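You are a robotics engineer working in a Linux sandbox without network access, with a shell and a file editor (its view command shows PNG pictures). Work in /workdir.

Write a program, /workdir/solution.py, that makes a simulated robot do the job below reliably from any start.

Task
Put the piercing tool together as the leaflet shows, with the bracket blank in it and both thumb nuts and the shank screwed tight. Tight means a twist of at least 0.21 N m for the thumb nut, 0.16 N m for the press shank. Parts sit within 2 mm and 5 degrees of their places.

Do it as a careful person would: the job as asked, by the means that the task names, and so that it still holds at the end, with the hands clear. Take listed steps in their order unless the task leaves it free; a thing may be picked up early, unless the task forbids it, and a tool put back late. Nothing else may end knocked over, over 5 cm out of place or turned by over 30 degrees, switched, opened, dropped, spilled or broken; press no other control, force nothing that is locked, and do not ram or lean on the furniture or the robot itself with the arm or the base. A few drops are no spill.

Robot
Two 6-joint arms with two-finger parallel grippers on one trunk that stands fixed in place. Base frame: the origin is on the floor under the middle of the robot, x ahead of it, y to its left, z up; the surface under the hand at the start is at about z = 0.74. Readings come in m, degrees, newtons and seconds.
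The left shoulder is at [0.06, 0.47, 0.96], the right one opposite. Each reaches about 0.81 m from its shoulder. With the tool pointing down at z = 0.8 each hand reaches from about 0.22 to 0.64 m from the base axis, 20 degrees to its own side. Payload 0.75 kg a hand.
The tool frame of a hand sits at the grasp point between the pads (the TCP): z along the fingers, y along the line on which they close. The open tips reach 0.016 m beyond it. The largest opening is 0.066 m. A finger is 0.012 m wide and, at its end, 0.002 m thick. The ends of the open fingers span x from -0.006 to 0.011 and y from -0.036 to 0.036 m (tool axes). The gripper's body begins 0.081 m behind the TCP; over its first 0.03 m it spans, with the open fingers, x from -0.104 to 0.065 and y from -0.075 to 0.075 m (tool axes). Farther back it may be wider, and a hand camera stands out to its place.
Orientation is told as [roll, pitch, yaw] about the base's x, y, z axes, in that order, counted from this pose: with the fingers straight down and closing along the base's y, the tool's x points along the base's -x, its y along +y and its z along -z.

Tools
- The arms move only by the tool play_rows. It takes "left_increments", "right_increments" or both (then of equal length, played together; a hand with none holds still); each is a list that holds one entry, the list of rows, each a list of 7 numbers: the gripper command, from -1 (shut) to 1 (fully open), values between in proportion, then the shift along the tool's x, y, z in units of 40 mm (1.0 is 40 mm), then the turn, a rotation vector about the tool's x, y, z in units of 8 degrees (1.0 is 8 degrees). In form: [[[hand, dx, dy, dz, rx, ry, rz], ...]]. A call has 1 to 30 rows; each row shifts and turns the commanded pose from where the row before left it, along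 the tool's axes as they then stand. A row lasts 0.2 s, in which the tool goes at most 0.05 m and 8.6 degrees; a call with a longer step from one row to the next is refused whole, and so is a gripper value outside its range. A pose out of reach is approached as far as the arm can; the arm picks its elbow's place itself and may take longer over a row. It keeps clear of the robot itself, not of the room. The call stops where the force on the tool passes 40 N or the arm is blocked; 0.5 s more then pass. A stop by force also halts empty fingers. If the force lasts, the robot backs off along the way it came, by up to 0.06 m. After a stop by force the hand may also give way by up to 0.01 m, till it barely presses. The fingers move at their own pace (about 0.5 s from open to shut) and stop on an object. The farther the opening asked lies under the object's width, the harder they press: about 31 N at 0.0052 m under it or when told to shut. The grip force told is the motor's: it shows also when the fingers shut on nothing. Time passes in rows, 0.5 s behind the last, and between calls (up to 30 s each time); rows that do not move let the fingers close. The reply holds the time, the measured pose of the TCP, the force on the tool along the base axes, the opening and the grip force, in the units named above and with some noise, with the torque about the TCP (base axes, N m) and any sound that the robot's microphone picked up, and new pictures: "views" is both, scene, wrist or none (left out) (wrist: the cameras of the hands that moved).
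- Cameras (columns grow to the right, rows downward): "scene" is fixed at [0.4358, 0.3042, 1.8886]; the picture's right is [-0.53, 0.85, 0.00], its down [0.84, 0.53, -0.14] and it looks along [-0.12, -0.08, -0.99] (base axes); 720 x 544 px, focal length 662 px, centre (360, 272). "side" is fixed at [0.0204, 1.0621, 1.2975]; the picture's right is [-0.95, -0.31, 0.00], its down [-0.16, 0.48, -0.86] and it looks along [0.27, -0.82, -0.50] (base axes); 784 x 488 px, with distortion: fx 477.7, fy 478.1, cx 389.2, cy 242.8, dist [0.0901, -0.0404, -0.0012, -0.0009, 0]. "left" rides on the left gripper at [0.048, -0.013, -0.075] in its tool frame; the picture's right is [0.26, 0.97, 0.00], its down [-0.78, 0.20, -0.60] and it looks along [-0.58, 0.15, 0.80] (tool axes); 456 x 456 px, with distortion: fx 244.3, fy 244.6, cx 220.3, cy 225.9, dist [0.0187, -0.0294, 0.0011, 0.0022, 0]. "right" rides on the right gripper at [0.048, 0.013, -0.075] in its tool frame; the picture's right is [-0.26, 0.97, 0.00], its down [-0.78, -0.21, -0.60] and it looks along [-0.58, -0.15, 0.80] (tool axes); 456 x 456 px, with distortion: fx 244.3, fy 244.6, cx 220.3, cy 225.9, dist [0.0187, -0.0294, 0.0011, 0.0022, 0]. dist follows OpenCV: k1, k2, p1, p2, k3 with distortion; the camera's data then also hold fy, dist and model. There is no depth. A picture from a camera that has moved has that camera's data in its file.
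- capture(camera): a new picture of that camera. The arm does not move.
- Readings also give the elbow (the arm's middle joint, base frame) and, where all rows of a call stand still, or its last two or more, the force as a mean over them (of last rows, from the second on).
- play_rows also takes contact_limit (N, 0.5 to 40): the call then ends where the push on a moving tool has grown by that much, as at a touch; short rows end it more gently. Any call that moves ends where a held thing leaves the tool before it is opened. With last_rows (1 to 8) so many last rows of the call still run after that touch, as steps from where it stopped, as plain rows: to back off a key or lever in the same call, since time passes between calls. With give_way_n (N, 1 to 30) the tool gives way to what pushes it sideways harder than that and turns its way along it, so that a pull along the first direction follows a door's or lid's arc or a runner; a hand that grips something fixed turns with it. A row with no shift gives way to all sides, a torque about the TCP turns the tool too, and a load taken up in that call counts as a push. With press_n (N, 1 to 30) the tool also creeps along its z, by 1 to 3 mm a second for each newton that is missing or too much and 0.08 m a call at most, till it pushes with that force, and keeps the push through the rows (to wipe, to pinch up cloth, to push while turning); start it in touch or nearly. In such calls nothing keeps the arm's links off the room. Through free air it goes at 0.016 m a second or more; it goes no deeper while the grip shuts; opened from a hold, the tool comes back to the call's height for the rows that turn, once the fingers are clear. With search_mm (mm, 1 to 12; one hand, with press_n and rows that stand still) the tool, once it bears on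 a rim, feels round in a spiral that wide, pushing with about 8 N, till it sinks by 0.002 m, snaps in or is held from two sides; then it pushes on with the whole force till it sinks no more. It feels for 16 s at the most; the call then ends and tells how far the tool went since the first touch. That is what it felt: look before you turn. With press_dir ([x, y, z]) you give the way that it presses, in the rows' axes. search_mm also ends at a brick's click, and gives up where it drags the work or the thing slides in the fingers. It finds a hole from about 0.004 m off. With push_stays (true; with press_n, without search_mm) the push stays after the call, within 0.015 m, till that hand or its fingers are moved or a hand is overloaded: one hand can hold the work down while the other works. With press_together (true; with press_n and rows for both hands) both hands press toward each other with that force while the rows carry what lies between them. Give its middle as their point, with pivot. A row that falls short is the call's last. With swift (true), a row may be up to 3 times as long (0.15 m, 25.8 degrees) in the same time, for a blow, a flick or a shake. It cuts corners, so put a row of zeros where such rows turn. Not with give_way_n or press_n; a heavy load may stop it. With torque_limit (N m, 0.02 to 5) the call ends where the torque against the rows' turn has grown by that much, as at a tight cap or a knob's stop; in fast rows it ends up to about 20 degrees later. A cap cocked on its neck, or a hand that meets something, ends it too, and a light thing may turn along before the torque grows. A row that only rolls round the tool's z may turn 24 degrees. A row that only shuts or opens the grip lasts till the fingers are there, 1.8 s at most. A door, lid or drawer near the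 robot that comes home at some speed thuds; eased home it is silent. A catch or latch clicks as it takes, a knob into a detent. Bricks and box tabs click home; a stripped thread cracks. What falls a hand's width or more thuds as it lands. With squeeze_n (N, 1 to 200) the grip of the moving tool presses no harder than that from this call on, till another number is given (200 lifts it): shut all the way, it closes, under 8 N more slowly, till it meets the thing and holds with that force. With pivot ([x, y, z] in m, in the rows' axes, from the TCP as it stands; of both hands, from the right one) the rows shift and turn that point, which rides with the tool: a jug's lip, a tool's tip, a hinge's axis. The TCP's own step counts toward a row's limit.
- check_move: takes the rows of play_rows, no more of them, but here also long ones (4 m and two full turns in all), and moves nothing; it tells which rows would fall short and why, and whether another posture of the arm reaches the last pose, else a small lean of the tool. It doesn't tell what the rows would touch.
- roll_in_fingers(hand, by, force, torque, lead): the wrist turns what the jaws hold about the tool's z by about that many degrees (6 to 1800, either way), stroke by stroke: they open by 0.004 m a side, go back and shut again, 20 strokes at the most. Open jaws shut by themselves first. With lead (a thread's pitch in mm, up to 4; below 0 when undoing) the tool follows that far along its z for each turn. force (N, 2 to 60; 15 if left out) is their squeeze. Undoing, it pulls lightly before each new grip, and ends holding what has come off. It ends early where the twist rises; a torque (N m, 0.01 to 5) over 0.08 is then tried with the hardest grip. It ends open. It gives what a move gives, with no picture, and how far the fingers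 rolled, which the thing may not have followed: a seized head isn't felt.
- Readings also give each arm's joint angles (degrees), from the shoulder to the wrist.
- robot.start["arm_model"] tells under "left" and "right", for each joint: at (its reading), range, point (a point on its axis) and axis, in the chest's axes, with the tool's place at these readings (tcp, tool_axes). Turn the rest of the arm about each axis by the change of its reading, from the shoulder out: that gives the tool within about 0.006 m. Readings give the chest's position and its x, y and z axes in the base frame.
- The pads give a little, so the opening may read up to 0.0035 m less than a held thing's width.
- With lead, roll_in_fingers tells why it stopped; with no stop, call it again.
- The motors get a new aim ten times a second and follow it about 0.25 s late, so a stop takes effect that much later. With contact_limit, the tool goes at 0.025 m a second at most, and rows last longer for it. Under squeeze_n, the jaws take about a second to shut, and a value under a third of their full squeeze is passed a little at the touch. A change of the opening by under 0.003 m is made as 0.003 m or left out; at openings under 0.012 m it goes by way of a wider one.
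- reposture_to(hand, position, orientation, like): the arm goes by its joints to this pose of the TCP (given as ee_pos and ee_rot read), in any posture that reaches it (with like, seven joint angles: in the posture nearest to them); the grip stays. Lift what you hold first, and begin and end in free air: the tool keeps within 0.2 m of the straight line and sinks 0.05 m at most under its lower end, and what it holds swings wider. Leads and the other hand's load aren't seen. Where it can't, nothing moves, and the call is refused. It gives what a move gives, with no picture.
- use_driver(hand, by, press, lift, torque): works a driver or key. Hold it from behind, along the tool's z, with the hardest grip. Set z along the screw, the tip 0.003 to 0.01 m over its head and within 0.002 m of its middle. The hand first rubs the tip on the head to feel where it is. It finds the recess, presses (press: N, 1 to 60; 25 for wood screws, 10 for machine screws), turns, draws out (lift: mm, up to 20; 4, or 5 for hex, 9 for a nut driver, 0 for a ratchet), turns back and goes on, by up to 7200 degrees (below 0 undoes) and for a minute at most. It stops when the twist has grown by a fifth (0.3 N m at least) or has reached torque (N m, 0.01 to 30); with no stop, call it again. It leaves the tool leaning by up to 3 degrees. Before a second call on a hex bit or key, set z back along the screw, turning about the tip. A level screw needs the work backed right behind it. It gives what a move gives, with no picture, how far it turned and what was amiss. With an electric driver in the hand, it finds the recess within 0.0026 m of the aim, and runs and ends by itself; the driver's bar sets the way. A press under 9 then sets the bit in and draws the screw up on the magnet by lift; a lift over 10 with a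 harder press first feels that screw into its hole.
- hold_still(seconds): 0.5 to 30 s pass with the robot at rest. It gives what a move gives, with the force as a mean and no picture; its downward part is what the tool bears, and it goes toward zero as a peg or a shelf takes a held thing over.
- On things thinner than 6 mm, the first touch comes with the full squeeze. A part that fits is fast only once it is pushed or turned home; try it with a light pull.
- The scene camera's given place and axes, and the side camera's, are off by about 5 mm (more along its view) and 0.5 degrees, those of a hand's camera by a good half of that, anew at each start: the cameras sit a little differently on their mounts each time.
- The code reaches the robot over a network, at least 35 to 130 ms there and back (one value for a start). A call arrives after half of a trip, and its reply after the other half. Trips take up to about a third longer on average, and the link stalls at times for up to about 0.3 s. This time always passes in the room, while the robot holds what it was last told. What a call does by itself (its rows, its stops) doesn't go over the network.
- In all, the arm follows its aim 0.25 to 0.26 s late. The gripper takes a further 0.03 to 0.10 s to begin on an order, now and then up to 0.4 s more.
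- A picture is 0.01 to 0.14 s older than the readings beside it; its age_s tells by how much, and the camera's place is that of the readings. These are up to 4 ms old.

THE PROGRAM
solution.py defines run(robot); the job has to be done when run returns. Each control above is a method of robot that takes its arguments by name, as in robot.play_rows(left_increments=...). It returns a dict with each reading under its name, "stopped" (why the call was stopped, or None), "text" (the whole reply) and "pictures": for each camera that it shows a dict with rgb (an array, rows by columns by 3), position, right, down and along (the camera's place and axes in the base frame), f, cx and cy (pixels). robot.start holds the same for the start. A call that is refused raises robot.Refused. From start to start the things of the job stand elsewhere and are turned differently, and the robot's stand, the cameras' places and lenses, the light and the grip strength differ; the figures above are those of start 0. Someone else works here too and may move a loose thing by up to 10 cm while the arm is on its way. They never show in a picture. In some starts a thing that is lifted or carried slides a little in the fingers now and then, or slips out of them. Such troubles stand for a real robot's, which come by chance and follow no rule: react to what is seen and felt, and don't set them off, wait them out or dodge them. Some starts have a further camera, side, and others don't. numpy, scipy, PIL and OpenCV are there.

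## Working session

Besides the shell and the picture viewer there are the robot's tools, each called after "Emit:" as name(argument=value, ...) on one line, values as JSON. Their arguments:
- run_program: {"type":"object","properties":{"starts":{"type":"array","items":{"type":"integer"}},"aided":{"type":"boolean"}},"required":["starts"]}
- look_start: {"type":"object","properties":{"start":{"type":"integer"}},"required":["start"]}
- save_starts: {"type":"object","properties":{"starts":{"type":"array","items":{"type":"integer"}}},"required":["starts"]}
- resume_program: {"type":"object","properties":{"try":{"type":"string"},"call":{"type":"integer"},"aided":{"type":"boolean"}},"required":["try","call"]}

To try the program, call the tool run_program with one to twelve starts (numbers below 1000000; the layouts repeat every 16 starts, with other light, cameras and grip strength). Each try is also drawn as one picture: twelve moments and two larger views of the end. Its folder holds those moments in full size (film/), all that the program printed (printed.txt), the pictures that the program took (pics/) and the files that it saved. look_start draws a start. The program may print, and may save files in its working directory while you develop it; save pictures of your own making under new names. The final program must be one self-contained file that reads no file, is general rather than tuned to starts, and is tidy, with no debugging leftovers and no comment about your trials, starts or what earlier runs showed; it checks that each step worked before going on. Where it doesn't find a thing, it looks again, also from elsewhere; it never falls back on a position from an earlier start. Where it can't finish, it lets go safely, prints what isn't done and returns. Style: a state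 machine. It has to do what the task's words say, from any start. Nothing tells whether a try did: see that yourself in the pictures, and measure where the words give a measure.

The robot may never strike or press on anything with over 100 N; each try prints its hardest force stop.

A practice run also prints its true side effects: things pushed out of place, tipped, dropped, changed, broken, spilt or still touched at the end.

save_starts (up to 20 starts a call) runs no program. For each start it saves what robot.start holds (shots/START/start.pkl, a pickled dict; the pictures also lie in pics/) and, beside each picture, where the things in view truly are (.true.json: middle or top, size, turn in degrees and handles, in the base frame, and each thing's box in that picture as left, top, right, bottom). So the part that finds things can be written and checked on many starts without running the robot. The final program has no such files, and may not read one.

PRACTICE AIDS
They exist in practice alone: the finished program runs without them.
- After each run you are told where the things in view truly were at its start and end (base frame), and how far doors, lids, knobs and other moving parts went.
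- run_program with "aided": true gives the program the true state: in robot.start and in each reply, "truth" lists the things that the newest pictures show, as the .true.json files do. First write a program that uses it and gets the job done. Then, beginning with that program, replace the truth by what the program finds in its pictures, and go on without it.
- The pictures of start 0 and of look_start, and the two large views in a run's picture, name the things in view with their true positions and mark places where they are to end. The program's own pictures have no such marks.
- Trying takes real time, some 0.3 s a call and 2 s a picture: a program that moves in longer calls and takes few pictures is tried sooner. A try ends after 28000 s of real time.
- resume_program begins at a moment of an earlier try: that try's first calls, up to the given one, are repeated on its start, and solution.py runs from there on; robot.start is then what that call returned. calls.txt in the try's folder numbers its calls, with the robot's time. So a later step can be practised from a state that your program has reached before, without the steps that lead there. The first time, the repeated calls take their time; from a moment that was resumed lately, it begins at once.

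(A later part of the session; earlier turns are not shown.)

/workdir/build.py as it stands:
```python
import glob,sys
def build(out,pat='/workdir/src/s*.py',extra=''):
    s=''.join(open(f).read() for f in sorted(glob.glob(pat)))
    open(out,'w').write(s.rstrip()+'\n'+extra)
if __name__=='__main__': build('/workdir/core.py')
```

View /workdir/v/a.png

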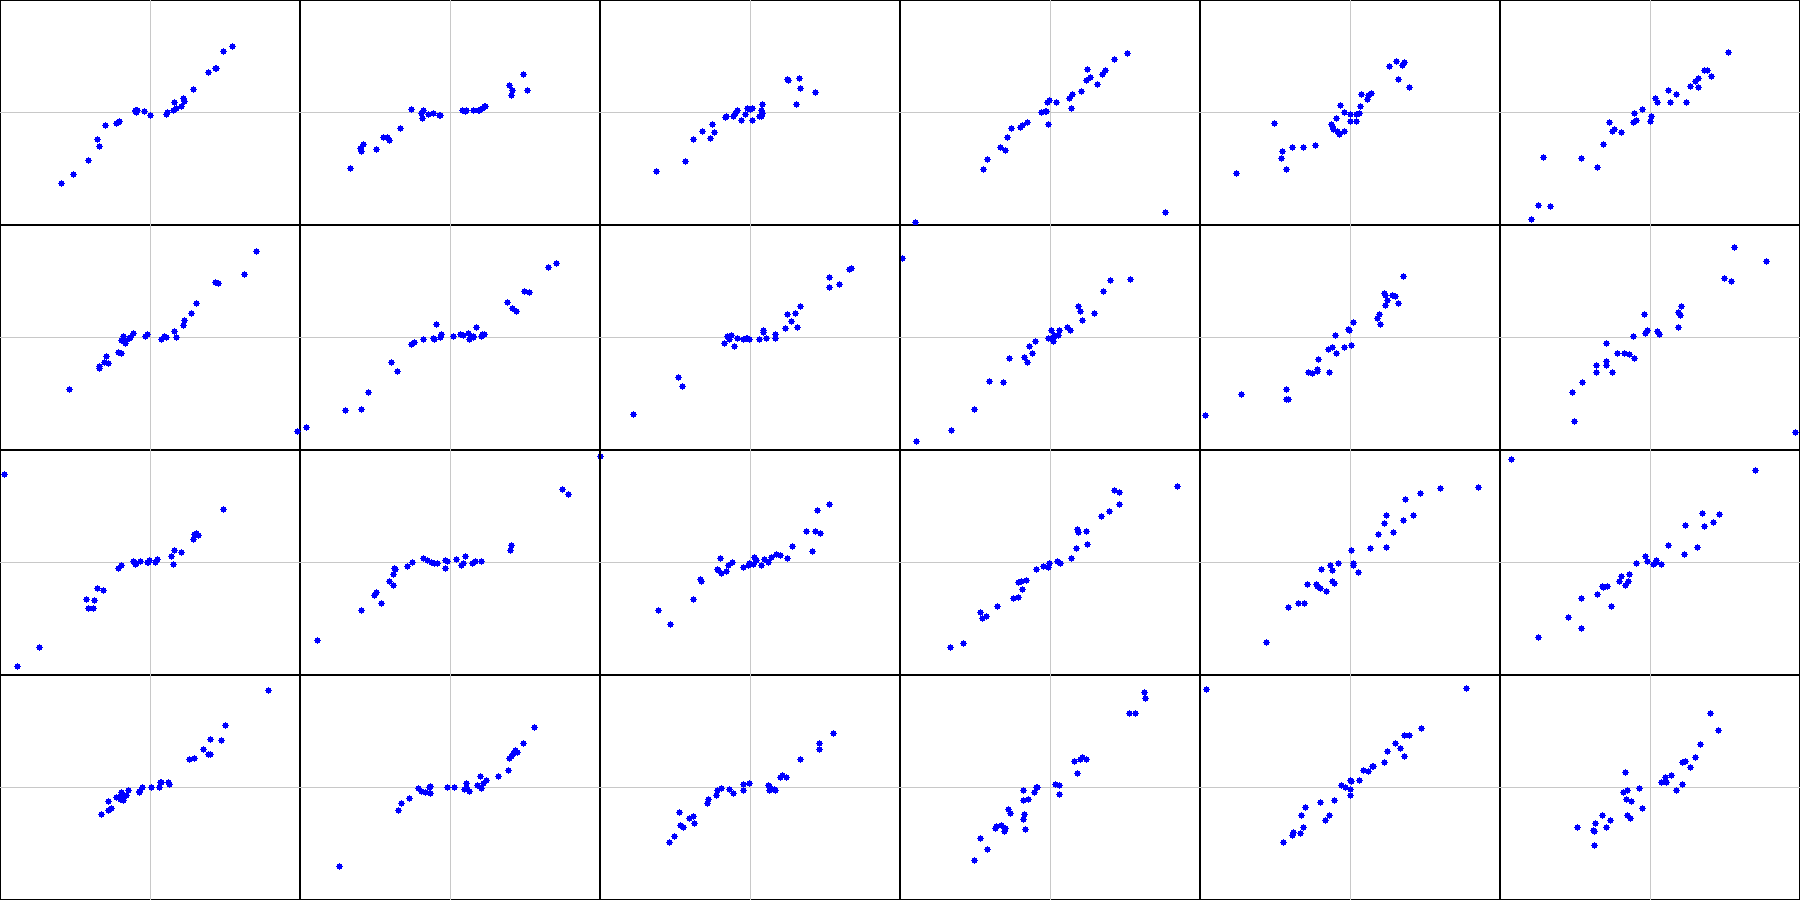

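```bash
cd /workdir && ls -la && ls src runs v shots shots/0 shots/0/pics && cat src/*.py
```

```text
total 31436
drwxr-xr-x  9 agent agent     4096 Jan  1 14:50 .
drwxr-xr-x 22 root  root      4096 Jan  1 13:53 ..
drwxr-xr-x  2 agent agent     4096 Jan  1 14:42 __pycache__
-rw-r--r--  1 agent agent 15096179 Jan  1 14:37 base.pkl
-rw-r--r--  1 agent agent  3773501 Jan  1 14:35 block.pkl
-rw-r--r--  1 agent agent      226 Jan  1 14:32 build.py
-rw-r--r--  1 agent agent     4956 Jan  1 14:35 cal.py
-rw-r--r--  1 agent agent     1441 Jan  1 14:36 cal_base.py
-rw-r--r--  1 agent agent     2989 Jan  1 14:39 cal_finger.py
-rw-r--r--  1 agent agent     2026 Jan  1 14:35 cal_parts.py
-rw-r--r--  1 agent agent     7946 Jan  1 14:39 core.py
-rw-r--r--  1 agent agent      323 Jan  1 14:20 crop.py
-rw-r--r--  1 agent agent  6288936 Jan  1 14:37 die.pkl
-rw-r--r--  1 agent agent     1617 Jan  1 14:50 fr_an.py
-rw-r--r--  1 agent agent     2715 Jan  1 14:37 kfit.py
-rw-r--r--  1 agent agent     1351 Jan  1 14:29 kin.py
-rw-r--r--  1 agent agent      630 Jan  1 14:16 mont.py
drwxr-xr-x  2 agent agent     4096 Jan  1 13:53 pics
-rw-r--r--  1 agent agent  2515694 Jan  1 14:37 pp.pkl
drwxr-xr-x  7 agent agent     4096 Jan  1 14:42 runs
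drwxr-xr-x 18 agent agent     4096 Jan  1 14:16 shots
-rw-r--r--  1 agent agent     1592 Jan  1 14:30 show.py
-rw-r--r--  1 agent agent     1564 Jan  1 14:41 solution.py
drwxr-xr-x  2 agent agent     4096 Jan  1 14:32 src
drwxr-xr-x  3 agent agent     4096 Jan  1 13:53 start0
-rw-r--r--  1 agent agent  4402140 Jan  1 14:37 tp.pkl
drwxr-xr-x  2 agent agent     4096 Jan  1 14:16 v
-rw-r--r--  1 agent agent     2278 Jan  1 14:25 xlib.py
runs:
002_start0
003_start0
004_start1
004_start5
004_start9

shots:
0
1
10
11
12
13
14
15
2
3
4
5
6
7
8
9

shots/0:
pics
start.pkl

shots/0/pics:
000_left.json
000_left.png
000_left.true.json
000_right.json
000_right.png
000_right.true.json
000_scene.json
000_scene.png
000_scene.true.json
000_side.json
000_side.png
000_side.true.json

src:
s10_geometry.py
s20_shape.py
s30_picture.py

v:
a.png
b.png
c.png
import time

import cv2
import numpy as np
from scipy import ndimage
from scipy.spatial import ConvexHull
from scipy.spatial.transform import Rotation

MM = 0.001
DEG = np.pi / 180
UP = np.array([0.0, 0.0, 1.0])


# ------------------------------------------------------------------ poses

def rot_x(a):
    c, s = np.cos(a), np.sin(a)
    return np.array([[1, 0, 0], [0, c, -s], [0, s, c]])


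def rot_y(a):
    c, s = np.cos(a), np.sin(a)
    return np.array([[c, 0, s], [0, 1, 0], [-s, 0, c]])


def rot_z(a):
    c, s = np.cos(a), np.sin(a)
    return np.array([[c, -s, 0], [s, c, 0], [0, 0, 1]])


def rot_exp(v):
    return cv2.Rodrigues(np.asarray(v, float))[0]


def rot_log(R):
    v = 0.5 * np.array([R[2, 1] - R[1, 2], R[0, 2] - R[2, 0], R[1, 0] - R[0, 1]])
    sine, cosine = np.sqrt(v @ v), 0.5 * (np.trace(R) - 1)
    if cosine < -0.9:
        return Rotation.from_matrix(R).as_rotvec()
    return v if sine < 1e-9 else v * (np.arctan2(sine, cosine) / sine)


def pose(R=None, p=(0, 0, 0)):
    T = np.eye(4)
    if R is not None:
        T[:3, :3] = R
    T[:3, 3] = p
    return T


def inverse(T):
    return pose(T[:3, :3].T, -T[:3, :3].T @ T[:3, 3])


def carry(T, points):
    return np.asarray(points, float) @ T[:3, :3].T + T[:3, 3]


def nudged(T, step):
    """T shifted by step[:3] and turned about its own origin by step[3:], both in the outer frame."""
    return pose(rot_exp(step[3:]) @ T[:3, :3], T[:3, 3] + step[:3])


def shifted(T, shift):
    return pose(T[:3, :3], T[:3, 3] + shift)


def raised(T, height):
    return shifted(T, height * UP)


def between(A, B):
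    """The step with nudged(A, step) == B."""
    return np.concatenate([B[:3, 3] - A[:3, 3], rot_log(B[:3, :3] @ A[:3, :3].T)])


def length(v):
    return float(np.linalg.norm(v))


def wrapped(a, period=2 * np.pi):
    return (a + period / 2) % period - period / 2


# ------------------------------------------------------------------ shapes

def rectangle(x0, x1, y0, y1, z):
    return np.array([[x0, y0, z], [x1, y0, z], [x1, y1, z], [x0, y1, z]], float)


def ring(x, y, z, radius, count):
    a = np.arange(count) * 2 * np.pi / count
    return np.stack([x + radius * np.cos(a), y + radius * np.sin(a), np.full(count, float(z))], 1)


class Shape:
    """The edges that a thing shows and the convex solids that it fills; built in mm, kept in m."""

    def __init__(self, spacing=2.0):
        self.spacing = spacing
        self.points = np.zeros((0, 3))
        self.tangents = np.zeros((0, 3))
        self.cones = []
        self.solids = []

    def _add_edge(self, points, tangents):
        self.points = np.vstack([self.points, points * MM])
        self.tangents = np.vstack([self.tangents, tangents])

    def _shares(self, span):
        count = int(span / self.spacing + 0.137) + 1
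        return (np.arange(count)[:, None] + 0.5) / count

    def line(self, a, b):
        a, b = np.array(a, float), np.array(b, float)
        shares = self._shares(length(b - a))
        self._add_edge(a + shares * (b - a), np.tile((b - a) / length(b - a), (len(shares), 1)))
        return self

    def loop(self, corners):
        for a, b in zip(corners, np.roll(corners, -1, 0)):
            self.line(a, b)
        return self

    def circle(self, x, y, z, radius):
        unit = ring(0, 0, 0, 1, max(12, len(self._shares(2 * np.pi * radius))))
        self._add_edge([x, y, z] + radius * unit, np.cross(UP, unit))
        return self

    def solid(self, corners):
        corners = np.asarray(corners, float) * MM
        planes = ConvexHull(corners).equations
        first = np.unique(planes.round(7), axis=0, return_index=True)[1]
        self.solids.append((corners, planes[first]))
        return self

    def prism(self, bottom, top):
        for a, b in zip(bottom, top):
            self.line(a, b)
        return self.loop(bottom).loop(top).solid(np.vstack([bottom, top]))

    def box(self, x0, x1, y0, y1, z0, z1):
        return self.prism(rectangle(x0, x1, y0, y1, z0), rectangle(x0, x1, y0, y1, z1))

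    def cone(self, z0, r0, z1, r1, x=0.0, y=0.0, rims=(True, True)):
        for z, r, shown in ((z0, r0, rims[0]), (z1, r1, rims[1])):
            if shown:
                self.circle(x, y, z, r)
        shares = self._shares(z1 - z0)
        self.cones.append((np.array([x, y, z0, r0, z1, r1]) * MM, shares))
        return self.solid(np.vstack([ring(x, y, z0, r0, 16), ring(x, y, z1, r1, 16)]))

    def edges(self, eye):
        """Points and tangents of all edges, with the outlines of round parts as seen from eye."""
        points, tangents = [self.points], [self.tangents]
        for (x, y, z0, r0, z1, r1), shares in self.cones:
            dx, dy = eye[0] - x, eye[1] - y
            cosine = (r0 + (r1 - r0) * (eye[2] - z0) / (z1 - z0)) / max(np.hypot(dx, dy), 1e-9)
            if abs(cosine) >= 1:
                continue
            for side in (1, -1):
                a = np.arctan2(dy, dx) + side * np.arccos(cosine)
                low = np.array([x + r0 * np.cos(a), y + r0 * np.sin(a), z0])
                high = np.array([x + r1 * np.cos(a), y + r1 * np.sin(a), z1])
                points.append(low + shares * (high - low))
                tangents.append(np.tile((high - low) / length(high - low), (len(shares), 1)))
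        return np.vstack(points), np.vstack(tangents)

    def hides(self, points, eye, grown=0.0):
        """Which of the points lie behind or in one of the solids as seen from eye."""
        hidden = np.zeros(len(points), bool)
        rays = points - eye
        spans = np.linalg.norm(rays, axis=1)
        for _, planes in self.solids:
            room = grown - (planes[:, :3] @ eye + planes[:, 3])
            rate = rays @ planes[:, :3].T
            meet = room / np.where(np.abs(rate) < 1e-12, 1e-12, rate)
            enter = np.where(rate <= -1e-12, meet, 0).max(1)
            leave = np.where(rate > -1e-12, meet, 1).min(1)
            hidden |= (np.minimum(leave, 1) - np.maximum(enter, 0)) * spans > 0.3 * MM
        return hidden

    def depth(self, points):
        """How far each point lies inside the solids (below zero: about how far outside)."""
        return np.max([-(points @ p[:, :3].T + p[:, 3]).max(1) for _, p in self.solids], 0)


# ------------------------------------------------------------------ pictures

class Picture:
    """One picture with its lens; points are given in the camera's own frame."""

    def __init__(self, data):
        self.rgb = np.asarray(data["rgb"], np.float32)
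        self.height, self.width = self.rgb.shape[:2]
        self.focal = np.array([data["f"], data.get("fy", data["f"])], float)
        self.centre = np.array([data["cx"], data["cy"]], float) - 0.5
        self.dist = np.array(data.get("dist", np.zeros(5)), float)
        self.told_pose = pose(Rotation.from_matrix(
            np.array([data["right"], data["down"], data["along"]], float).T).as_matrix(), data["position"])
        self.tones = cv2.GaussianBlur(self.rgb, (0, 0), 0.6)

    def project(self, points):
        flat = points[..., :2] / np.maximum(points[..., 2:], 1e-3)
        flat = np.clip(flat, -1.6, 1.6)
        x, y = flat[..., 0], flat[..., 1]
        k1, k2, p1, p2, k3 = self.dist
        rr = x * x + y * y
        near = np.minimum(rr, 2.0)
        k = 1 + near * (k1 + near * (k2 + near * k3))
        bent = np.stack([x * k + 2 * p1 * x * y + p2 * (rr + 2 * x * x),
                         y * k + p1 * (rr + 2 * y * y) + 2 * p2 * x * y], -1)
        return bent * self.focal + self.centre

    def covers(self, pixels, border=2):
        u, v = pixels[..., 0], pixels[..., 1]
        return (u > border) & (v > border) & (u < self.width - 1 - border) & (v < self.height - 1 - border)

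    @staticmethod
    def sample(image, pixels):
        """The image's values at a 2-D array of pixels."""
        return cv2.remap(image, pixels.astype(np.float32), None, cv2.INTER_LINEAR, borderMode=cv2.BORDER_REPLICATE)
```

```bash
cd /workdir && cat kin.py xlib.py kfit.py && cat show.py mont.py
```

```text
import numpy as np
from scipy.spatial.transform import Rotation as Rot
R0=np.diag([-1.,1,-1])
def RR(rpy): return Rot.from_euler('xyz',rpy,degrees=True).as_matrix()@R0
def Rz(a): c,s=np.cos(a),np.sin(a); return np.array([[c,-s,0],[s,c,0],[0,0,1.]])
def Ry(a): c,s=np.cos(a),np.sin(a); return np.array([[c,0,s],[0,1.,0],[-s,0,c]])
def Rx(a): c,s=np.cos(a),np.sin(a); return np.array([[1.,0,0],[0,c,-s],[0,s,c]])
SH={'left':np.array([.06,.47,.96]),'right':np.array([.06,-.47,.96])}
LT=0.1997
def fk(h,q):
    A=Rz(q[0]);B=A@Ry(q[1]+q[2]);R=B@Rz(q[3])@Ry(q[4])@Rz(q[5])
    return SH[h]+A@Ry(q[1])@[.06,0,.3]+B[:,2]*.3+R[:,2]*LT,R
def qread(h,o):
    j=np.radians(o[h+'_joint angles'])[[0,1,3,4,5,6]];s=-1 if h=='left' else 1
    return j*[s,1,1,s,1,s]
def ik(h,p,R,near):
    w=p-R[:,2]*LT-SH[h];q0=np.arctan2(w[1],w[0]);r=np.hypot(w[0],w[1]);d=np.linalg.norm(w)
    a=np.hypot(.06,.3);b=.3;off=np.arctan2(.06,.3)
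    e=np.arccos(np.clip((d*d-a*a-b*b)/(2*a*b),-1,1))
    u=np.arctan2(r,w[2])-np.arctan2(b*np.sin(e),a+b*np.cos(e))
    q1=u-off;q2=e+off
    M=(Rz(q0)@Ry(q1+q2)).T@R
    q4=np.arccos(M[2,2]);q3=np.arctan2(M[1,2],M[0,2]);q5=np.arctan2(M[2,1],-M[2,0])
    c=[np.array([q0,q1,q2,q3,q4,q5]),np.array([q0,q1,q2,q3+np.pi,-q4,q5+np.pi])]
    c=[near+(x-near+np.pi)%(2*np.pi)-np.pi for x in c]
    return min(c,key=lambda x:np.abs(x-near).sum())
import numpy as np, pickle, time
from scipy.spatial.transform import Rotation as Rot
R0=np.diag([-1.,1,-1])
def RR(rpy): return Rot.from_euler('xyz',rpy,degrees=True).as_matrix()@R0
def rpy(R): return Rot.from_matrix(R@R0).as_euler('xyz',degrees=True)
LOG=[]
def dump(): pickle.dump(LOG,open('log.pkl','wb'))
class A:
    def __init__(s,robot,h):
        s.r=robot;s.h=h;s.last=robot.start
        s.p=np.array(s.last[h+'_ee_pos']);s.R=RR(s.last[h+'_ee_rot']);s.g=1
        if not LOG: LOG.append(dict(tag='start',o=robot.start))
    def go(s,p,rot=None,g=None,views='none',tag='',n=None,step=0.03,tail=0,**k):
        if g is not None:s.g=g
        p=np.array(p,float);R=s.R if rot is None else (RR(rot) if np.ndim(rot)==1 else rot)
        rv=Rot.from_matrix(s.R.T@R).as_rotvec()
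        n=n or int(max(1,np.ceil(np.linalg.norm(p-s.p)/step),np.ceil(np.degrees(np.linalg.norm(rv))/7)))
        rows=[];Rc=s.R
        for i in range(n):
            rows.append([s.g,*(Rc.T@(p-s.p)/n/0.04),*(np.degrees(rv)/n/8)])
            Rc=Rc@Rot.from_rotvec(rv/n).as_matrix()
        rows+=[[s.g,0,0,0,0,0,0]]*tail
        rows=[[float(x) for x in r] for r in rows]
        t0=time.time()
        o=s.r.play_rows(**{s.h+'_increments':[rows]},views=views,**k)
        s.p=p;s.R=R;s.last=o
        e=(np.array(o[s.h+'_ee_pos'])-p)*1e3
        LOG.append(dict(tag=tag,h=s.h,p=p,R=R,o=o))
        extra=[l for l in o['text'].split('\n') if not l.startswith(('t:','left','right','chest'))]
        print(len(LOG)-1,tag,s.h,'cmd',np.round(p,4),np.round(rpy(R),1),'err',np.round(e,1),np.round(np.array(o[s.h+'_ee_rot'])-rpy(R),1),o[s.h+'_contact_force'],o[s.h+'_opening'],o['stopped'],o['t'],extra,'%.1fs'%(time.time()-t0))
        if np.linalg.norm(e)>14 or o['stopped']:
            print('resync');s.p=np.array(o[s.h+'_ee_pos']);s.R=RR(o[s.h+'_ee_rot'])
        return o
    def look(s,pt,dist,rot,aim=(0,-0.35),**k):
        """put pt at distance dist on the camera ray aim"""
        sg=1 if s.h=='left' else -1
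        cp=np.array([.048,-.013*sg,-.075]);r=np.array([.26*sg,.97,0]);d=np.array([-.78,.2*sg,-.6]);a=np.array([-.58,.15*sg,.8])
        ray=a+aim[0]*r+aim[1]*d;ray/=np.linalg.norm(ray)
        R=RR(rot);p=np.array(pt)-R@(cp+dist*ray)
        return s.go(p,rot,views='wrist',**k)
from cal import *
import pickle
from scipy.optimize import least_squares
from kin import SH,LT,qread,ik,RR
def chain(h,q):
    A=rot_z(q[0]);U=A@rot_y(q[1]);B=U@rot_y(q[2]);C=B@rot_z(q[3]);D=C@rot_y(q[4]);R=D@rot_z(q[5])
    s=SH[h];e=s+U@[.06,0,.3];w=e+B[:,2]*.3
    return pose(R,w+R[:,2]*LT),np.array([s,s,e,w,w,w]),np.array([UP,A[:,1],A[:,1],B[:,2],C[:,1],R[:,2]])
def grav(h,q):
    T,P,A=chain(h,q)
    ms=[(.79,P[1]+.75*(P[2]-P[1]),2),(.32,P[2]+.35*(P[3]-P[2]),3),(.41,P[2]+.84*(P[3]-P[2]),4),(.12,P[3]+T[:3,2]*.047,5),(.6,P[3]+T[:3,2]*.095-T[:3,0]*.015,6)]
    return np.array([sum(A[j]@np.cross(c-P[j],[0,0,-9.81*m]) for m,c,n in ms if j<n) for j in range(6)])
D=[];names=['base','die','pp','tp','block']
for k,n in enumerate(names):
    for h,o,T,info in pickle.load(open(n+'.pkl','rb'))[1]:
        P=Picture(o['pictures'][h]);M=pose(RR(o[h+'_ee_rot']),o[h+'_ee_pos'])
        D.append(dict(k=k,h=h,T=T,info=info,cam=P.told_pose,tool=M,qr=qread(h,o),t=o['t']))
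for h in SH:
    Cs=[inverse(d['tool'])@d['cam'] for d in D if d['h']==h];C=pose(Rotation.from_matrix([c[:3,:3] for c in Cs]).mean().as_matrix(),np.mean([c[:3,3] for c in Cs],0))
    print(h,np.round(C,5).tolist())
    for d in D:
        if d['h']==h:
            d['C']=C;M=d['cam']@inverse(C);d['q']=ik(h,M[:3,3],M[:3,:3],d['qr']);d['g']=grav(h,d['q'])
P0=np.array([[.38,.14,-89*DEG],[.278,.358,-97*DEG],[.507,.517,135*DEG],[.487,-.025,98*DEG],[.388,-.082,90*DEG]])
def errs(x,d):
    a=x[15:39] if d['h']=='left' else x[39:63];p=P0[d['k']]+x[3*d['k']:3*d['k']+3]
    cam=chain(d['h'],d['q']+a[:6]+a[6:12]*d['g']+a[18:24]*np.tanh(d['g']/.02))[0]@nudged(d['C'],a[12:18])
    return cam,pose(rot_z(p[2]),[p[0],p[1],.74])
def fit(sg):
    def f(x):
        r=[]
        for d in D:
            cam,O=errs(x,d);e=between(d['T'],inverse(cam)@O)
            S=np.linalg.inv(d['info']+np.eye(6))*1.0+np.diag([.0005]*3+[.002]*3)**2
            r+=list(np.linalg.solve(np.linalg.cholesky(S),e))
        return np.r_[r,x/sg]
    s=least_squares(f,np.zeros(63),loss='soft_l1');x=s.x;print('cost',s.cost)
    print('parts',x[:15].reshape(5,3)*[1e3,1e3,1/DEG])
    for h,a in (('left',x[15:39]),('right',x[39:63])): print(h,'off',a[:6]/DEG,'comp',a[6:12]/DEG,'cam',a[12:15]*1e3,a[15:18]/DEG,'lash',a[18:]/DEG)
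    return x
for comp,lash in ((1e-6,1e-6),(.01,1e-6),(.01,.01)):
    x=fit(np.r_[[.02,.02,.1],[.0004,.0004,.006]*3,[.02,.02,.1],([.04]*6+[comp]*6+[.003]*3+[.005]*3+[lash]*6)*2])
for d in D:
    if d['k']>1 and d['h']=='left': continue
    cam,O=errs(x,d);tc=O@inverse(d['T']);Ci=inverse(d['C']);e=between(cam@Ci,tc@Ci);e0=between(d['cam']@Ci,tc@Ci)
    print(names[d['k']],d['h'],d['t'],'raw',e0[:3]*1e3,e0[3:]/DEG,'res',e[:3]*1e3,e[3:]/DEG)
import pickle,sys,cv2,numpy as np
from mont import mont
def load(run): return pickle.load(open(f'/workdir/runs/{run}/log.pkl','rb'))
def im(L,i,box=None,s=1,gam=1):
    l=L[i];a=l['o']['pictures'][l['h']]['rgb'][:,:,::-1].copy()
    if box: a=a[box[1]:box[3],box[0]:box[2]]
    a=cv2.resize(a,None,fx=s,fy=s,interpolation=cv2.INTER_CUBIC)
    if gam!=1: a=(255*(a/255.)**gam).astype(np.uint8)
    cv2.putText(a,str(i),(5,20),0,.7,(0,255,0),2);return a
def camof(p):
    T=np.eye(4);T[:3,:3]=np.array([p['right'],p['down'],p['along']]).T;T[:3,3]=p['position'];return T
def proj(p,P,T=None):
    T=camof(p) if T is None else T
    c=(P-T[:3,3])@T[:3,:3];x=c[...,0]/c[...,2];y=c[...,1]/c[...,2]
    k1,k2,p1,p2,k3=p.get('dist',np.zeros(5));r=x*x+y*y;k=1+r*(k1+r*(k2+r*k3))
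    u=p['f']*(x*k+2*p1*x*y+p2*(r+2*x*x))+p['cx'];v=p.get('fy',p['f'])*(y*k+p1*(r+2*y*y)+2*p2*x*y)+p['cy']
    return np.stack([u,v],-1)
def rect(p,c,yaw,w,h,s,gam=.7,T=None,grid=10):
    a=np.radians(yaw);X,Y=np.meshgrid((np.arange(int(w*s))-w*s/2)/s,-(np.arange(int(h*s))-h*s/2)/s)
    P=np.stack([c[0]+(X*np.cos(a)-Y*np.sin(a))/1e3,c[1]+(X*np.sin(a)+Y*np.cos(a))/1e3,0*X+c[2]],-1)
    uv=proj(p,P,T).astype(np.float32)
    o=cv2.remap(p['rgb'][:,:,::-1].copy(),uv[...,0],uv[...,1],cv2.INTER_CUBIC);o=(255*(o/255.)**gam).astype(np.uint8)
    if grid:
      for x in range(-300,300,grid):
        for y in range(-300,300,grid):
            cv2.circle(o,(int(w*s/2+x*s),int(h*s/2-y*s)),2 if x==0 or y==0 else 1,(0,0,255) if x==0 or y==0 else (0,255,0),-1)
    return o
def pic(L,i): return L[i]['o']['pictures'][L[i]['h']]
import sys, cv2, numpy as np
def mont(paths, cols, out, scale=1.0):
    ims=[cv2.imread(p) if isinstance(p,str) else p for p in paths]
    ims=[cv2.resize(i,None,fx=scale,fy=scale,interpolation=cv2.INTER_AREA if scale<1 else cv2.INTER_CUBIC) for i in ims]
    h=max(i.shape[0] for i in ims); w=max(i.shape[1] for i in ims)
    rows=(len(ims)+cols-1)//cols
    M=np.zeros((rows*h,cols*w,3),np.uint8)
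    for k,i in enumerate(ims):
        M[(k//cols)*h:(k//cols)*h+i.shape[0],(k%cols)*w:(k%cols)*w+i.shape[1]]=i
    cv2.imwrite(out,M)
if __name__=='__main__':
    mont(sys.argv[4:],int(sys.argv[2]),sys.argv[1],float(sys.argv[3]))
```

```bash
cd /workdir && cat cal.py cal_base.py cal_parts.py cal_finger.py
```

```text
# offline bundle fit of shapes and camera poses
import build; build.build('/workdir/core.py')
from core import *
from show import load,pic,mont
import kin
np.set_printoptions(precision=2,suppress=True,linewidth=170)
def fmask(P):
    m=(cv2.GaussianBlur(P.rgb,(0,0),1).max(2)<FT).astype(np.uint8)
    m=cv2.morphologyEx(m,cv2.MORPH_OPEN,np.ones((5,5)))
    return m
def finger_shape(op):
    s=Shape()
    for g in (1,-1):
        y=op*500
        s.solid([[x,g*(y+d),z] for x,d,z in ((8,-1,18),(-8,-1,18),(8,4,18),(-8,4,18),(22,-1,-50),(-22,-1,-50),(22,24,-50),(-22,24,-50),(22,-1,-72),(-22,-1,-72),(22,26,-72),(-22,26,-72))])
    return s
def search(P,uv,n,rng):
    s=np.arange(-rng-1,rng+1.01,0.5);t=np.stack([-n[:,1],n[:,0]],1)
    pr=sum(P.sample(P.tones,uv[:,None]+s[None,:,None]*n[:,None]+k*t[:,None]) for k in(-1,0,1))/3
    g=np.linalg.norm(pr[:,2:]-pr[:,:-2],axis=2);s=s[1:-1]
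    pk=(g[:,1:-1]>g[:,:-2])&(g[:,1:-1]>=g[:,2:])
    sc=np.where(pk,np.sqrt(g[:,1:-1])*np.exp(-.5*(s[1:-1]/(0.7*rng))**2),0);k=sc.argmax(1)+1;i=np.arange(len(k))
    a,b,c=g[i,k-1],g[i,k],g[i,k+1]
    off=s[k]+.25*(a-c)/np.minimum(a-2*b+c,-1e-6)
    return off,np.where(sc.max(1)>0,b,0)
class Obs:
    def __init__(s,l,Tobj):
        s.l=l;s.h=l['h'];o=l['o'];s.P=Picture(o['pictures'][s.h]);s.op=o[s.h+'_opening']
        s.tool=pose(kin.RR(o[s.h+'_ee_rot']),o[s.h+'_ee_pos']);s.C=inverse(s.P.told_pose)@s.tool
        s.T0=inverse(s.P.told_pose)@Tobj;s.T=s.T0.copy();s.F=finger_shape(s.op);s.others=[]
    def match(s,sh,rng):
        eye=inverse(s.T)[:3,3];p,t=sh.edges(eye);pc=carry(s.T,p);uv=s.P.project(pc)
        ok=s.P.covers(uv,4)&~sh.hides(p,eye)
        Ci=inverse(s.C)
        if s.F is not None: ok&=~s.F.hides(carry(Ci,pc),Ci[:3,3])
        d=s.P.project(carry(s.T,p+t*1e-4))-uv;ln=np.linalg.norm(d,axis=1);ok&=ln>0.25*1e-4*244/pc[:,2]
        s.idx=np.nonzero(ok)[0];d=(d/(ln[:,None]+1e-12))[ok];s.n=np.stack([-d[:,1],d[:,0]],1);s.uv=uv[ok];s.eye=eye
        off,g=search(s.P,s.uv,s.n,rng);s.q=s.uv+off[:,None]*s.n;s.w=np.clip((g-3)/12,0,1);s.off=off
    def res(s,p,T): return ((s.P.project(carry(T,p))-s.q)*s.n).sum(1)
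    def draw(s,sc=2,box=None,gam=.7):
        a=cv2.resize((255*(s.P.rgb[:,:,::-1]/255)**gam).astype(np.uint8),None,fx=sc,fy=sc,interpolation=cv2.INTER_CUBIC)
        for u,o,w in zip(s.uv,s.off,s.w):
            cv2.circle(a,tuple(int(x) for x in np.round(((u+.5)*sc-.5)*8)),6,(0,255,0) if abs(o)<.8 and w>.2 else (0,0,255),-1,cv2.LINE_AA,3)
        if box:
            c=((s.uv.min(0)+s.uv.max(0))/2*sc).astype(int);x=max(0,c[0]-box[0]//2);y=max(0,c[1]-box[1]//2);a=a[y:y+box[1],x:x+box[0]]
        return a
def coarse(o,sh,R=30):
    o.match(sh,2);g=o.P.tones;gx=cv2.Sobel(g,-1,1,0)/8;gy=cv2.Sobel(g,-1,0,1)/8
    best=None
    sh_=np.stack(np.meshgrid(np.arange(-R,R+1,1.),np.arange(-R,R+1,1.)),-1).reshape(-1,2)
    c=o.uv.mean(0)
    for a in np.arange(-4,4.1,1.)*DEG:
      for k in (.97,1,1.03):
        M=rot_z(a)[:2,:2];uv=((o.uv-c)@M.T*k+c)[::2];n=(o.n@M.T)[::2]
        px=uv[None]+sh_[:,None]
        v=np.linalg.norm(o.P.sample(gx,px)*n[None,:,0,None]+o.P.sample(gy,px)*n[None,:,1,None],axis=2)
        sc=np.minimum(v,12).mean(1);j=sc.argmax()
        if best is None or sc[j]>best[0]: best=(sc[j],(o.uv-c)@M.T*k+c+sh_[j])
    p=sh.edges(o.eye)[0][o.idx];tgt=best[1]
    for it in range(4):
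        r=(o.P.project(carry(o.T,p))-tgt).ravel();J=np.stack([((o.P.project(carry(nudged(o.T,1e-5*e),p))-tgt).ravel()-r)/1e-5 for e in np.eye(6)],1)
        W=np.diag(1/np.array([.01]*3+[.02]*3)**2)*len(p)/4
        o.T=nudged(o.T,-np.linalg.solve(J.T@J+W,J.T@r+W@between(o.T0,o.T)))
def bundle(obs,make,par,free,rngs=(6,4,3,2,2,1.5,1.5),prior=(.01,.05),psig=2.0):
    par=dict(par);p0=dict(par);K=len(free)
    for rng in rngs:
        sh=make(**par);shs=[make(**{**par,k:par[k]+1e-3}) for k in free]
        N=K+6*len(obs);H=np.zeros((N,N));b=np.zeros(N);rms=[]
        for i,o in enumerate(obs):
            o.match(sh,rng);p=sh.edges(o.eye)[0][o.idx];r=o.res(p,o.T)
            J=[(o.res(x.edges(o.eye)[0][o.idx],o.T)-r)/1e-3 for x in shs]+[(o.res(p,nudged(o.T,1e-6*e))-r)/1e-6 for e in np.eye(6)]
            J=np.stack(J,1);w=o.w/(1+(r/(.35*rng))**2)**2
            ix=np.r_[np.arange(K),K+6*i+np.arange(6)]
            H[np.ix_(ix,ix)]+=J.T@(J*w[:,None]);b[ix]+=J.T@(w*r);rms.append(np.sqrt((w*r*r).sum()/w.sum()))
            W=1/np.array([prior[0]]*3+[prior[1]]*3)**2;ii=ix[K:];H[ii,ii]+=W;b[ii]+=W*between(o.T0,o.T)
            o.info=(J.T@(J*w[:,None]))[K:,K:]
        for j,k in enumerate(free): H[j,j]+=1/psig**2;b[j]+=(par[k]-p0[k])/psig**2
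        d=-np.linalg.solve(H,b)
        for j,k in enumerate(free): par[k]+=d[j]
        for i,o in enumerate(obs): o.T=nudged(o.T,d[K+6*i:K+6*i+6])
    sd=np.sqrt(np.diag(np.linalg.inv(H)))[:K]*.5
    print(' '.join(f'{k}={par[k]:.2f}({s:.2f})' for k,s in zip(free,sd)),'rms',np.round(np.mean(rms),2))
    sh=make(**par)
    for o in obs:o.match(sh,1.5)
    return par
from cal import *
import pickle
def make(L,W,H,px,pr,ph,sr,sh,tr,th,fx,fl,fy0,fy1,fy2,fh,fv,ex0,ex1,ex2,el,hx,hr,lx,lw,lh,bx,br,bh,ch,z0):
    s=Shape(3);s.box(-L,L,-W,W,z0,H)
    for g in (1,-1):
        s.cone(H,pr,ph,pr,g*px,rims=(False,False)).cone(ph,pr,ch,sr,g*px,rims=(False,True)).cone(ch,sr,sh,sr,g*px,rims=(False,False)).cone(sh,sr,th,tr,g*px,rims=(False,True))
        s.circle(g*hx,0,H,hr)
        s.box(g*L,g*lx,-lw,lw,z0,lh).cone(lh,br,bh,br,g*bx,rims=(False,True))
        sec=lambda a,b,c:[(a,H),(a,H+fv),(c,H+fh),(b,H+fh),(b,H)]
        s.prism(*[np.array([(g*a,e,z) for a,z in sec(ex0,ex1,ex2)]) for e in(-el,el)])
        for k in (1,-1):
            s.prism(*[np.array([(g*fx+e,k*a,z) for a,z in sec(fy0,fy1,fy2)]) for e in(-fl,fl)])
    return s
par=dict(L=109.5,W=44.6,H=18,px=84,pr=6,ph=97,sr=4,sh=113.5,tr=3,th=115,fx=46,fl=12,fy0=22.7,fy1=30,fy2=25.5,fh=6,fv=3,ex0=64.6,ex1=70,ex2=67,el=14,hx=41.2,hr=4,lx=131,lw=12,lh=6,bx=121.7,br=4.3,bh=9,ch=100,z0=.5)
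if __name__=='__main__':
    L=load('003_start0');To=pose(rot_z(-89*DEG),[.38,.14,.74])
    obs=[Obs(L[i],To) for i in list(range(2,14))+[15,16,17,18,19,21,132,133,134,147,148,149]]
    sh=make(**par)
    for o in obs: coarse(o,sh)
    par=bundle(obs,make,par,[],rngs=(5,4,3))
    par=bundle(obs,make,par,[k for k in par if k not in('px','H')],rngs=(3,3,2,2,2,1.5,1.5,1.5))
    pickle.dump((par,[(o.h,o.l['o'],o.T,o.info) for o in obs]),open('base.pkl','wb'))
from cal import *
import pickle
L=load('003_start0');L2=None
def pp(L_,W,H,px,pr,hx,hr):
    s=Shape(3);s.box(-L_,L_,-W,W,0,H)
    for g in (1,-1): s.circle(g*px,0,H,pr).circle(g*hx,0,H,hr)
    return s
def tp(L_,W,H,px,pr,sr,sh):
    s=Shape(3);s.box(-L_,L_,-W,W,0,H).cone(H,sr,sh,sr)
    for g in (1,-1): s.circle(g*px,0,H,pr)
    return s
def die(L_,W,H,hx,hr,bl,bl2,bw,bh,bh2,f0,f1,fy0,fy2,fh):
    s=Shape(2);s.box(-L_,L_,-W,W,0,H).box(-bl,bl,-bw,bw,H,bh2).prism(rectangle(-bl,bl,-bw,bw,bh2),rectangle(-bl2,bl2,-bw,bw,bh))
    for g in (1,-1):
        s.circle(g*hx,0,H,hr)
        for k in (1,-1): s.prism(rectangle(g*f0,g*f1,k*fy0,k*bw,bh),rectangle(g*f0,g*f1,k*fy2,k*bw,fh))
    return s
def block(L_,W,H,hx,hr):
    s=Shape(2);s.box(-L_,L_,-W,W,0,H)
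    for g in (1,-1): s.circle(g*hx,0,H,hr)
    return s
def nut(R,H,r,h0,r0): return Shape(2).cone(h0,R,H,R).circle(0,0,H,r).cone(0,r0,h0,r0)
def run(nm,make,par,ids,To,fixed,show,box=(600,460),R=25,prior=(.01,.05)):
    obs=[Obs(L[i],To) for i in ids];sh=make(**par)
    for o in obs: coarse(o,sh,R)
    par=bundle(obs,make,par,[],rngs=(4,3),prior=prior)
    print(nm);par=bundle(obs,make,par,[k for k in par if k not in fixed],rngs=(4,4,3,3,2,2,2,1.5,1.5),prior=prior)
    pickle.dump((par,[(o.h,o.l['o'],o.T,o.info) for o in obs]),open(nm+'.pkl','wb'))
    return [obs[i].draw(2.5,box) for i in show]
if __name__=='__main__':
    I=[]
    I+=run('pp',pp,dict(L_=100,W=20,H=10,px=84,pr=6.7,hx=41,hr=4.5),[45,46,47,49],pose(rot_z(135*DEG),[.507,.517,.74]),['L_'],[0,2])
    I+=run('die',die,dict(L_=64,W=22,H=14,hx=41.2,hr=8.5,bl=31,bl2=29.5,bw=9.5,bh=32.5,bh2=30,f0=17,f1=28,fy0=6,fy2=8,fh=37.5),range(23,33),pose(rot_z(-97*DEG),[.278,.358,.74]),['L_'],[0,3,4,7])
    I+=run('tp',tp,dict(L_=100,W=20,H=15,px=84,pr=6.7,sr=4,sh=25.5),[152,153,5,6,9,12,137],pose(rot_z(98*DEG),[.487,-.025,.74]),['L_'],[0,2])
    I+=run('block',block,dict(L_=45,W=20,H=28,hx=24,hr=4.5),[135,136,137,138,133,134],pose(rot_z(90*DEG),[.388,-.082,.74]),['L_'],[0])
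    mont(I,3,'v/a.png')
from cal import *
import pickle
def finger(op,xa,xb,zt,xc,xd,t0,t1,y0,y1,wx,wz,wa,wb):
    s=Shape(2)
    for g in (1,-1):
        y=op*500
        s.prism(rectangle(xc,xd,g*(y+y1),g*(y+t1),-35),rectangle(xa,xb,g*(y+y0),g*(y+t0),zt))
        n=len(s.points);keep=s.points[:,2]>-34.5e-3;s.points=s.points[keep];s.tangents=s.tangents[keep]
        yy=lambda z:g*(y+y0+(y1-y0)*(zt-z)/(zt+35))
        s.line((wx,yy(wz),wz),(wa,yy(-35),-35)).line((wx,yy(wz),wz),(wb,yy(-35),-35))
    return s
par=dict(xa=-1.5,xb=8,zt=17,xc=-9.5,xd=21.5,t0=2,t1=17,y0=0,y1=0,wx=5,wz=-5.5,wa=-1,wb=13)
L=load('003_start0');groups=[]
for s in range(16):
    d=pickle.load(open(f'shots/{s}/start.pkl','rb'))
    for h in ('left','right'):
        ls=[dict(h=h,o=d)]
        if s==0 and h=='left': ls+=[L[i] for i in (49,50,51,52,53)]
        g=[Obs(l,np.eye(4)) for l in ls]
        for o in g: o.F=None;o.T=g[0].C.copy()
        groups.append(g)
Cs=np.array([between(inverse(groups[i%2][0].C),inverse(g[0].C)) for i,g in enumerate(groups)]);print('told spread',Cs.std(0)*[1e3,1e3,1e3,57,57,57],'f',sorted(set(g[0].P.focal[0] for g in groups)),set(tuple(g[0].P.centre) for g in groups))
X=[np.zeros(6) for g in groups];free=list(par);K=len(free)
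sh=finger(.066,**par)
for g,x in zip(groups,X):
    o=g[0];best=None
    o.T0=o.T.copy();coarse(o,sh,14);x[:]=between(inverse(o.C),inverse(o.T));x[3:]=0
    # translation only
    p=sh.edges(o.eye)[0][o.idx];tg=o.P.project(carry(o.T,p))
    from scipy.optimize import least_squares
    x[:3]=least_squares(lambda v:np.r_[(o.P.project(carry(inverse(nudged(inverse(o.C),np.r_[v,0,0,0])),p))-tg).ravel(),v/.0005],np.zeros(3)).x
for it,rng in enumerate((7,6,5,4,4,3,3,2,2,1.5,1.5)):
    N=K+6*len(groups);H=np.zeros((N,N));b=np.zeros(N);rms=[]
    cache={}
    for i,g in enumerate(groups):
        for o in g:
            if o.op not in cache: cache[o.op]=(finger(o.op,**par),[finger(o.op,**{**par,k:par[k]+1e-3}) for k in free])
            sh,shs=cache[o.op];TT=lambda x:inverse(nudged(inverse(g[0].C),x))
            o.T=TT(X[i]);o.match(sh,rng);p=sh.edges(o.eye)[0][o.idx];r=o.res(p,o.T)
            J=np.stack([(o.res(x.edges(o.eye)[0][o.idx],o.T)-r)/1e-3 for x in shs]+[(o.res(p,TT(X[i]+1e-6*e))-r)/1e-6 for e in np.eye(6)],1)
            w=o.w/(1+(r/(.35*rng))**2)**2;ix=np.r_[np.arange(K),K+6*i+np.arange(6)]
            H[np.ix_(ix,ix)]+=J.T@(J*w[:,None]);b[ix]+=J.T@(w*r);rms.append(np.sqrt((w*r*r).sum()/w.sum()))
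        W=1/np.array([.002]*3+[.004]*3)**2;ii=ix[K:];H[ii,ii]+=W;b[ii]+=W*X[i]
    for j in range(K):H[j,j]+=.1
    d=-np.linalg.solve(H,b)
    for j,k in enumerate(free): par[k]+=d[j]
    for i in range(len(groups)): X[i]+=d[K+6*i:K+6*i+6]
print({k:round(float(v),2) for k,v in par.items()},np.round(rms,2))
X=np.array(X)*[1e3,1e3,1e3,57.3,57.3,57.3];print(X[:12]);print(X[0::2].mean(0),X[1::2].mean(0),X.std(0))
mont([o.draw(1.5,(600,400)) for o in (groups[0][0],groups[0][3],groups[0][4],groups[1][0],groups[5][0],groups[8][0])],3,'v/a.png')
```

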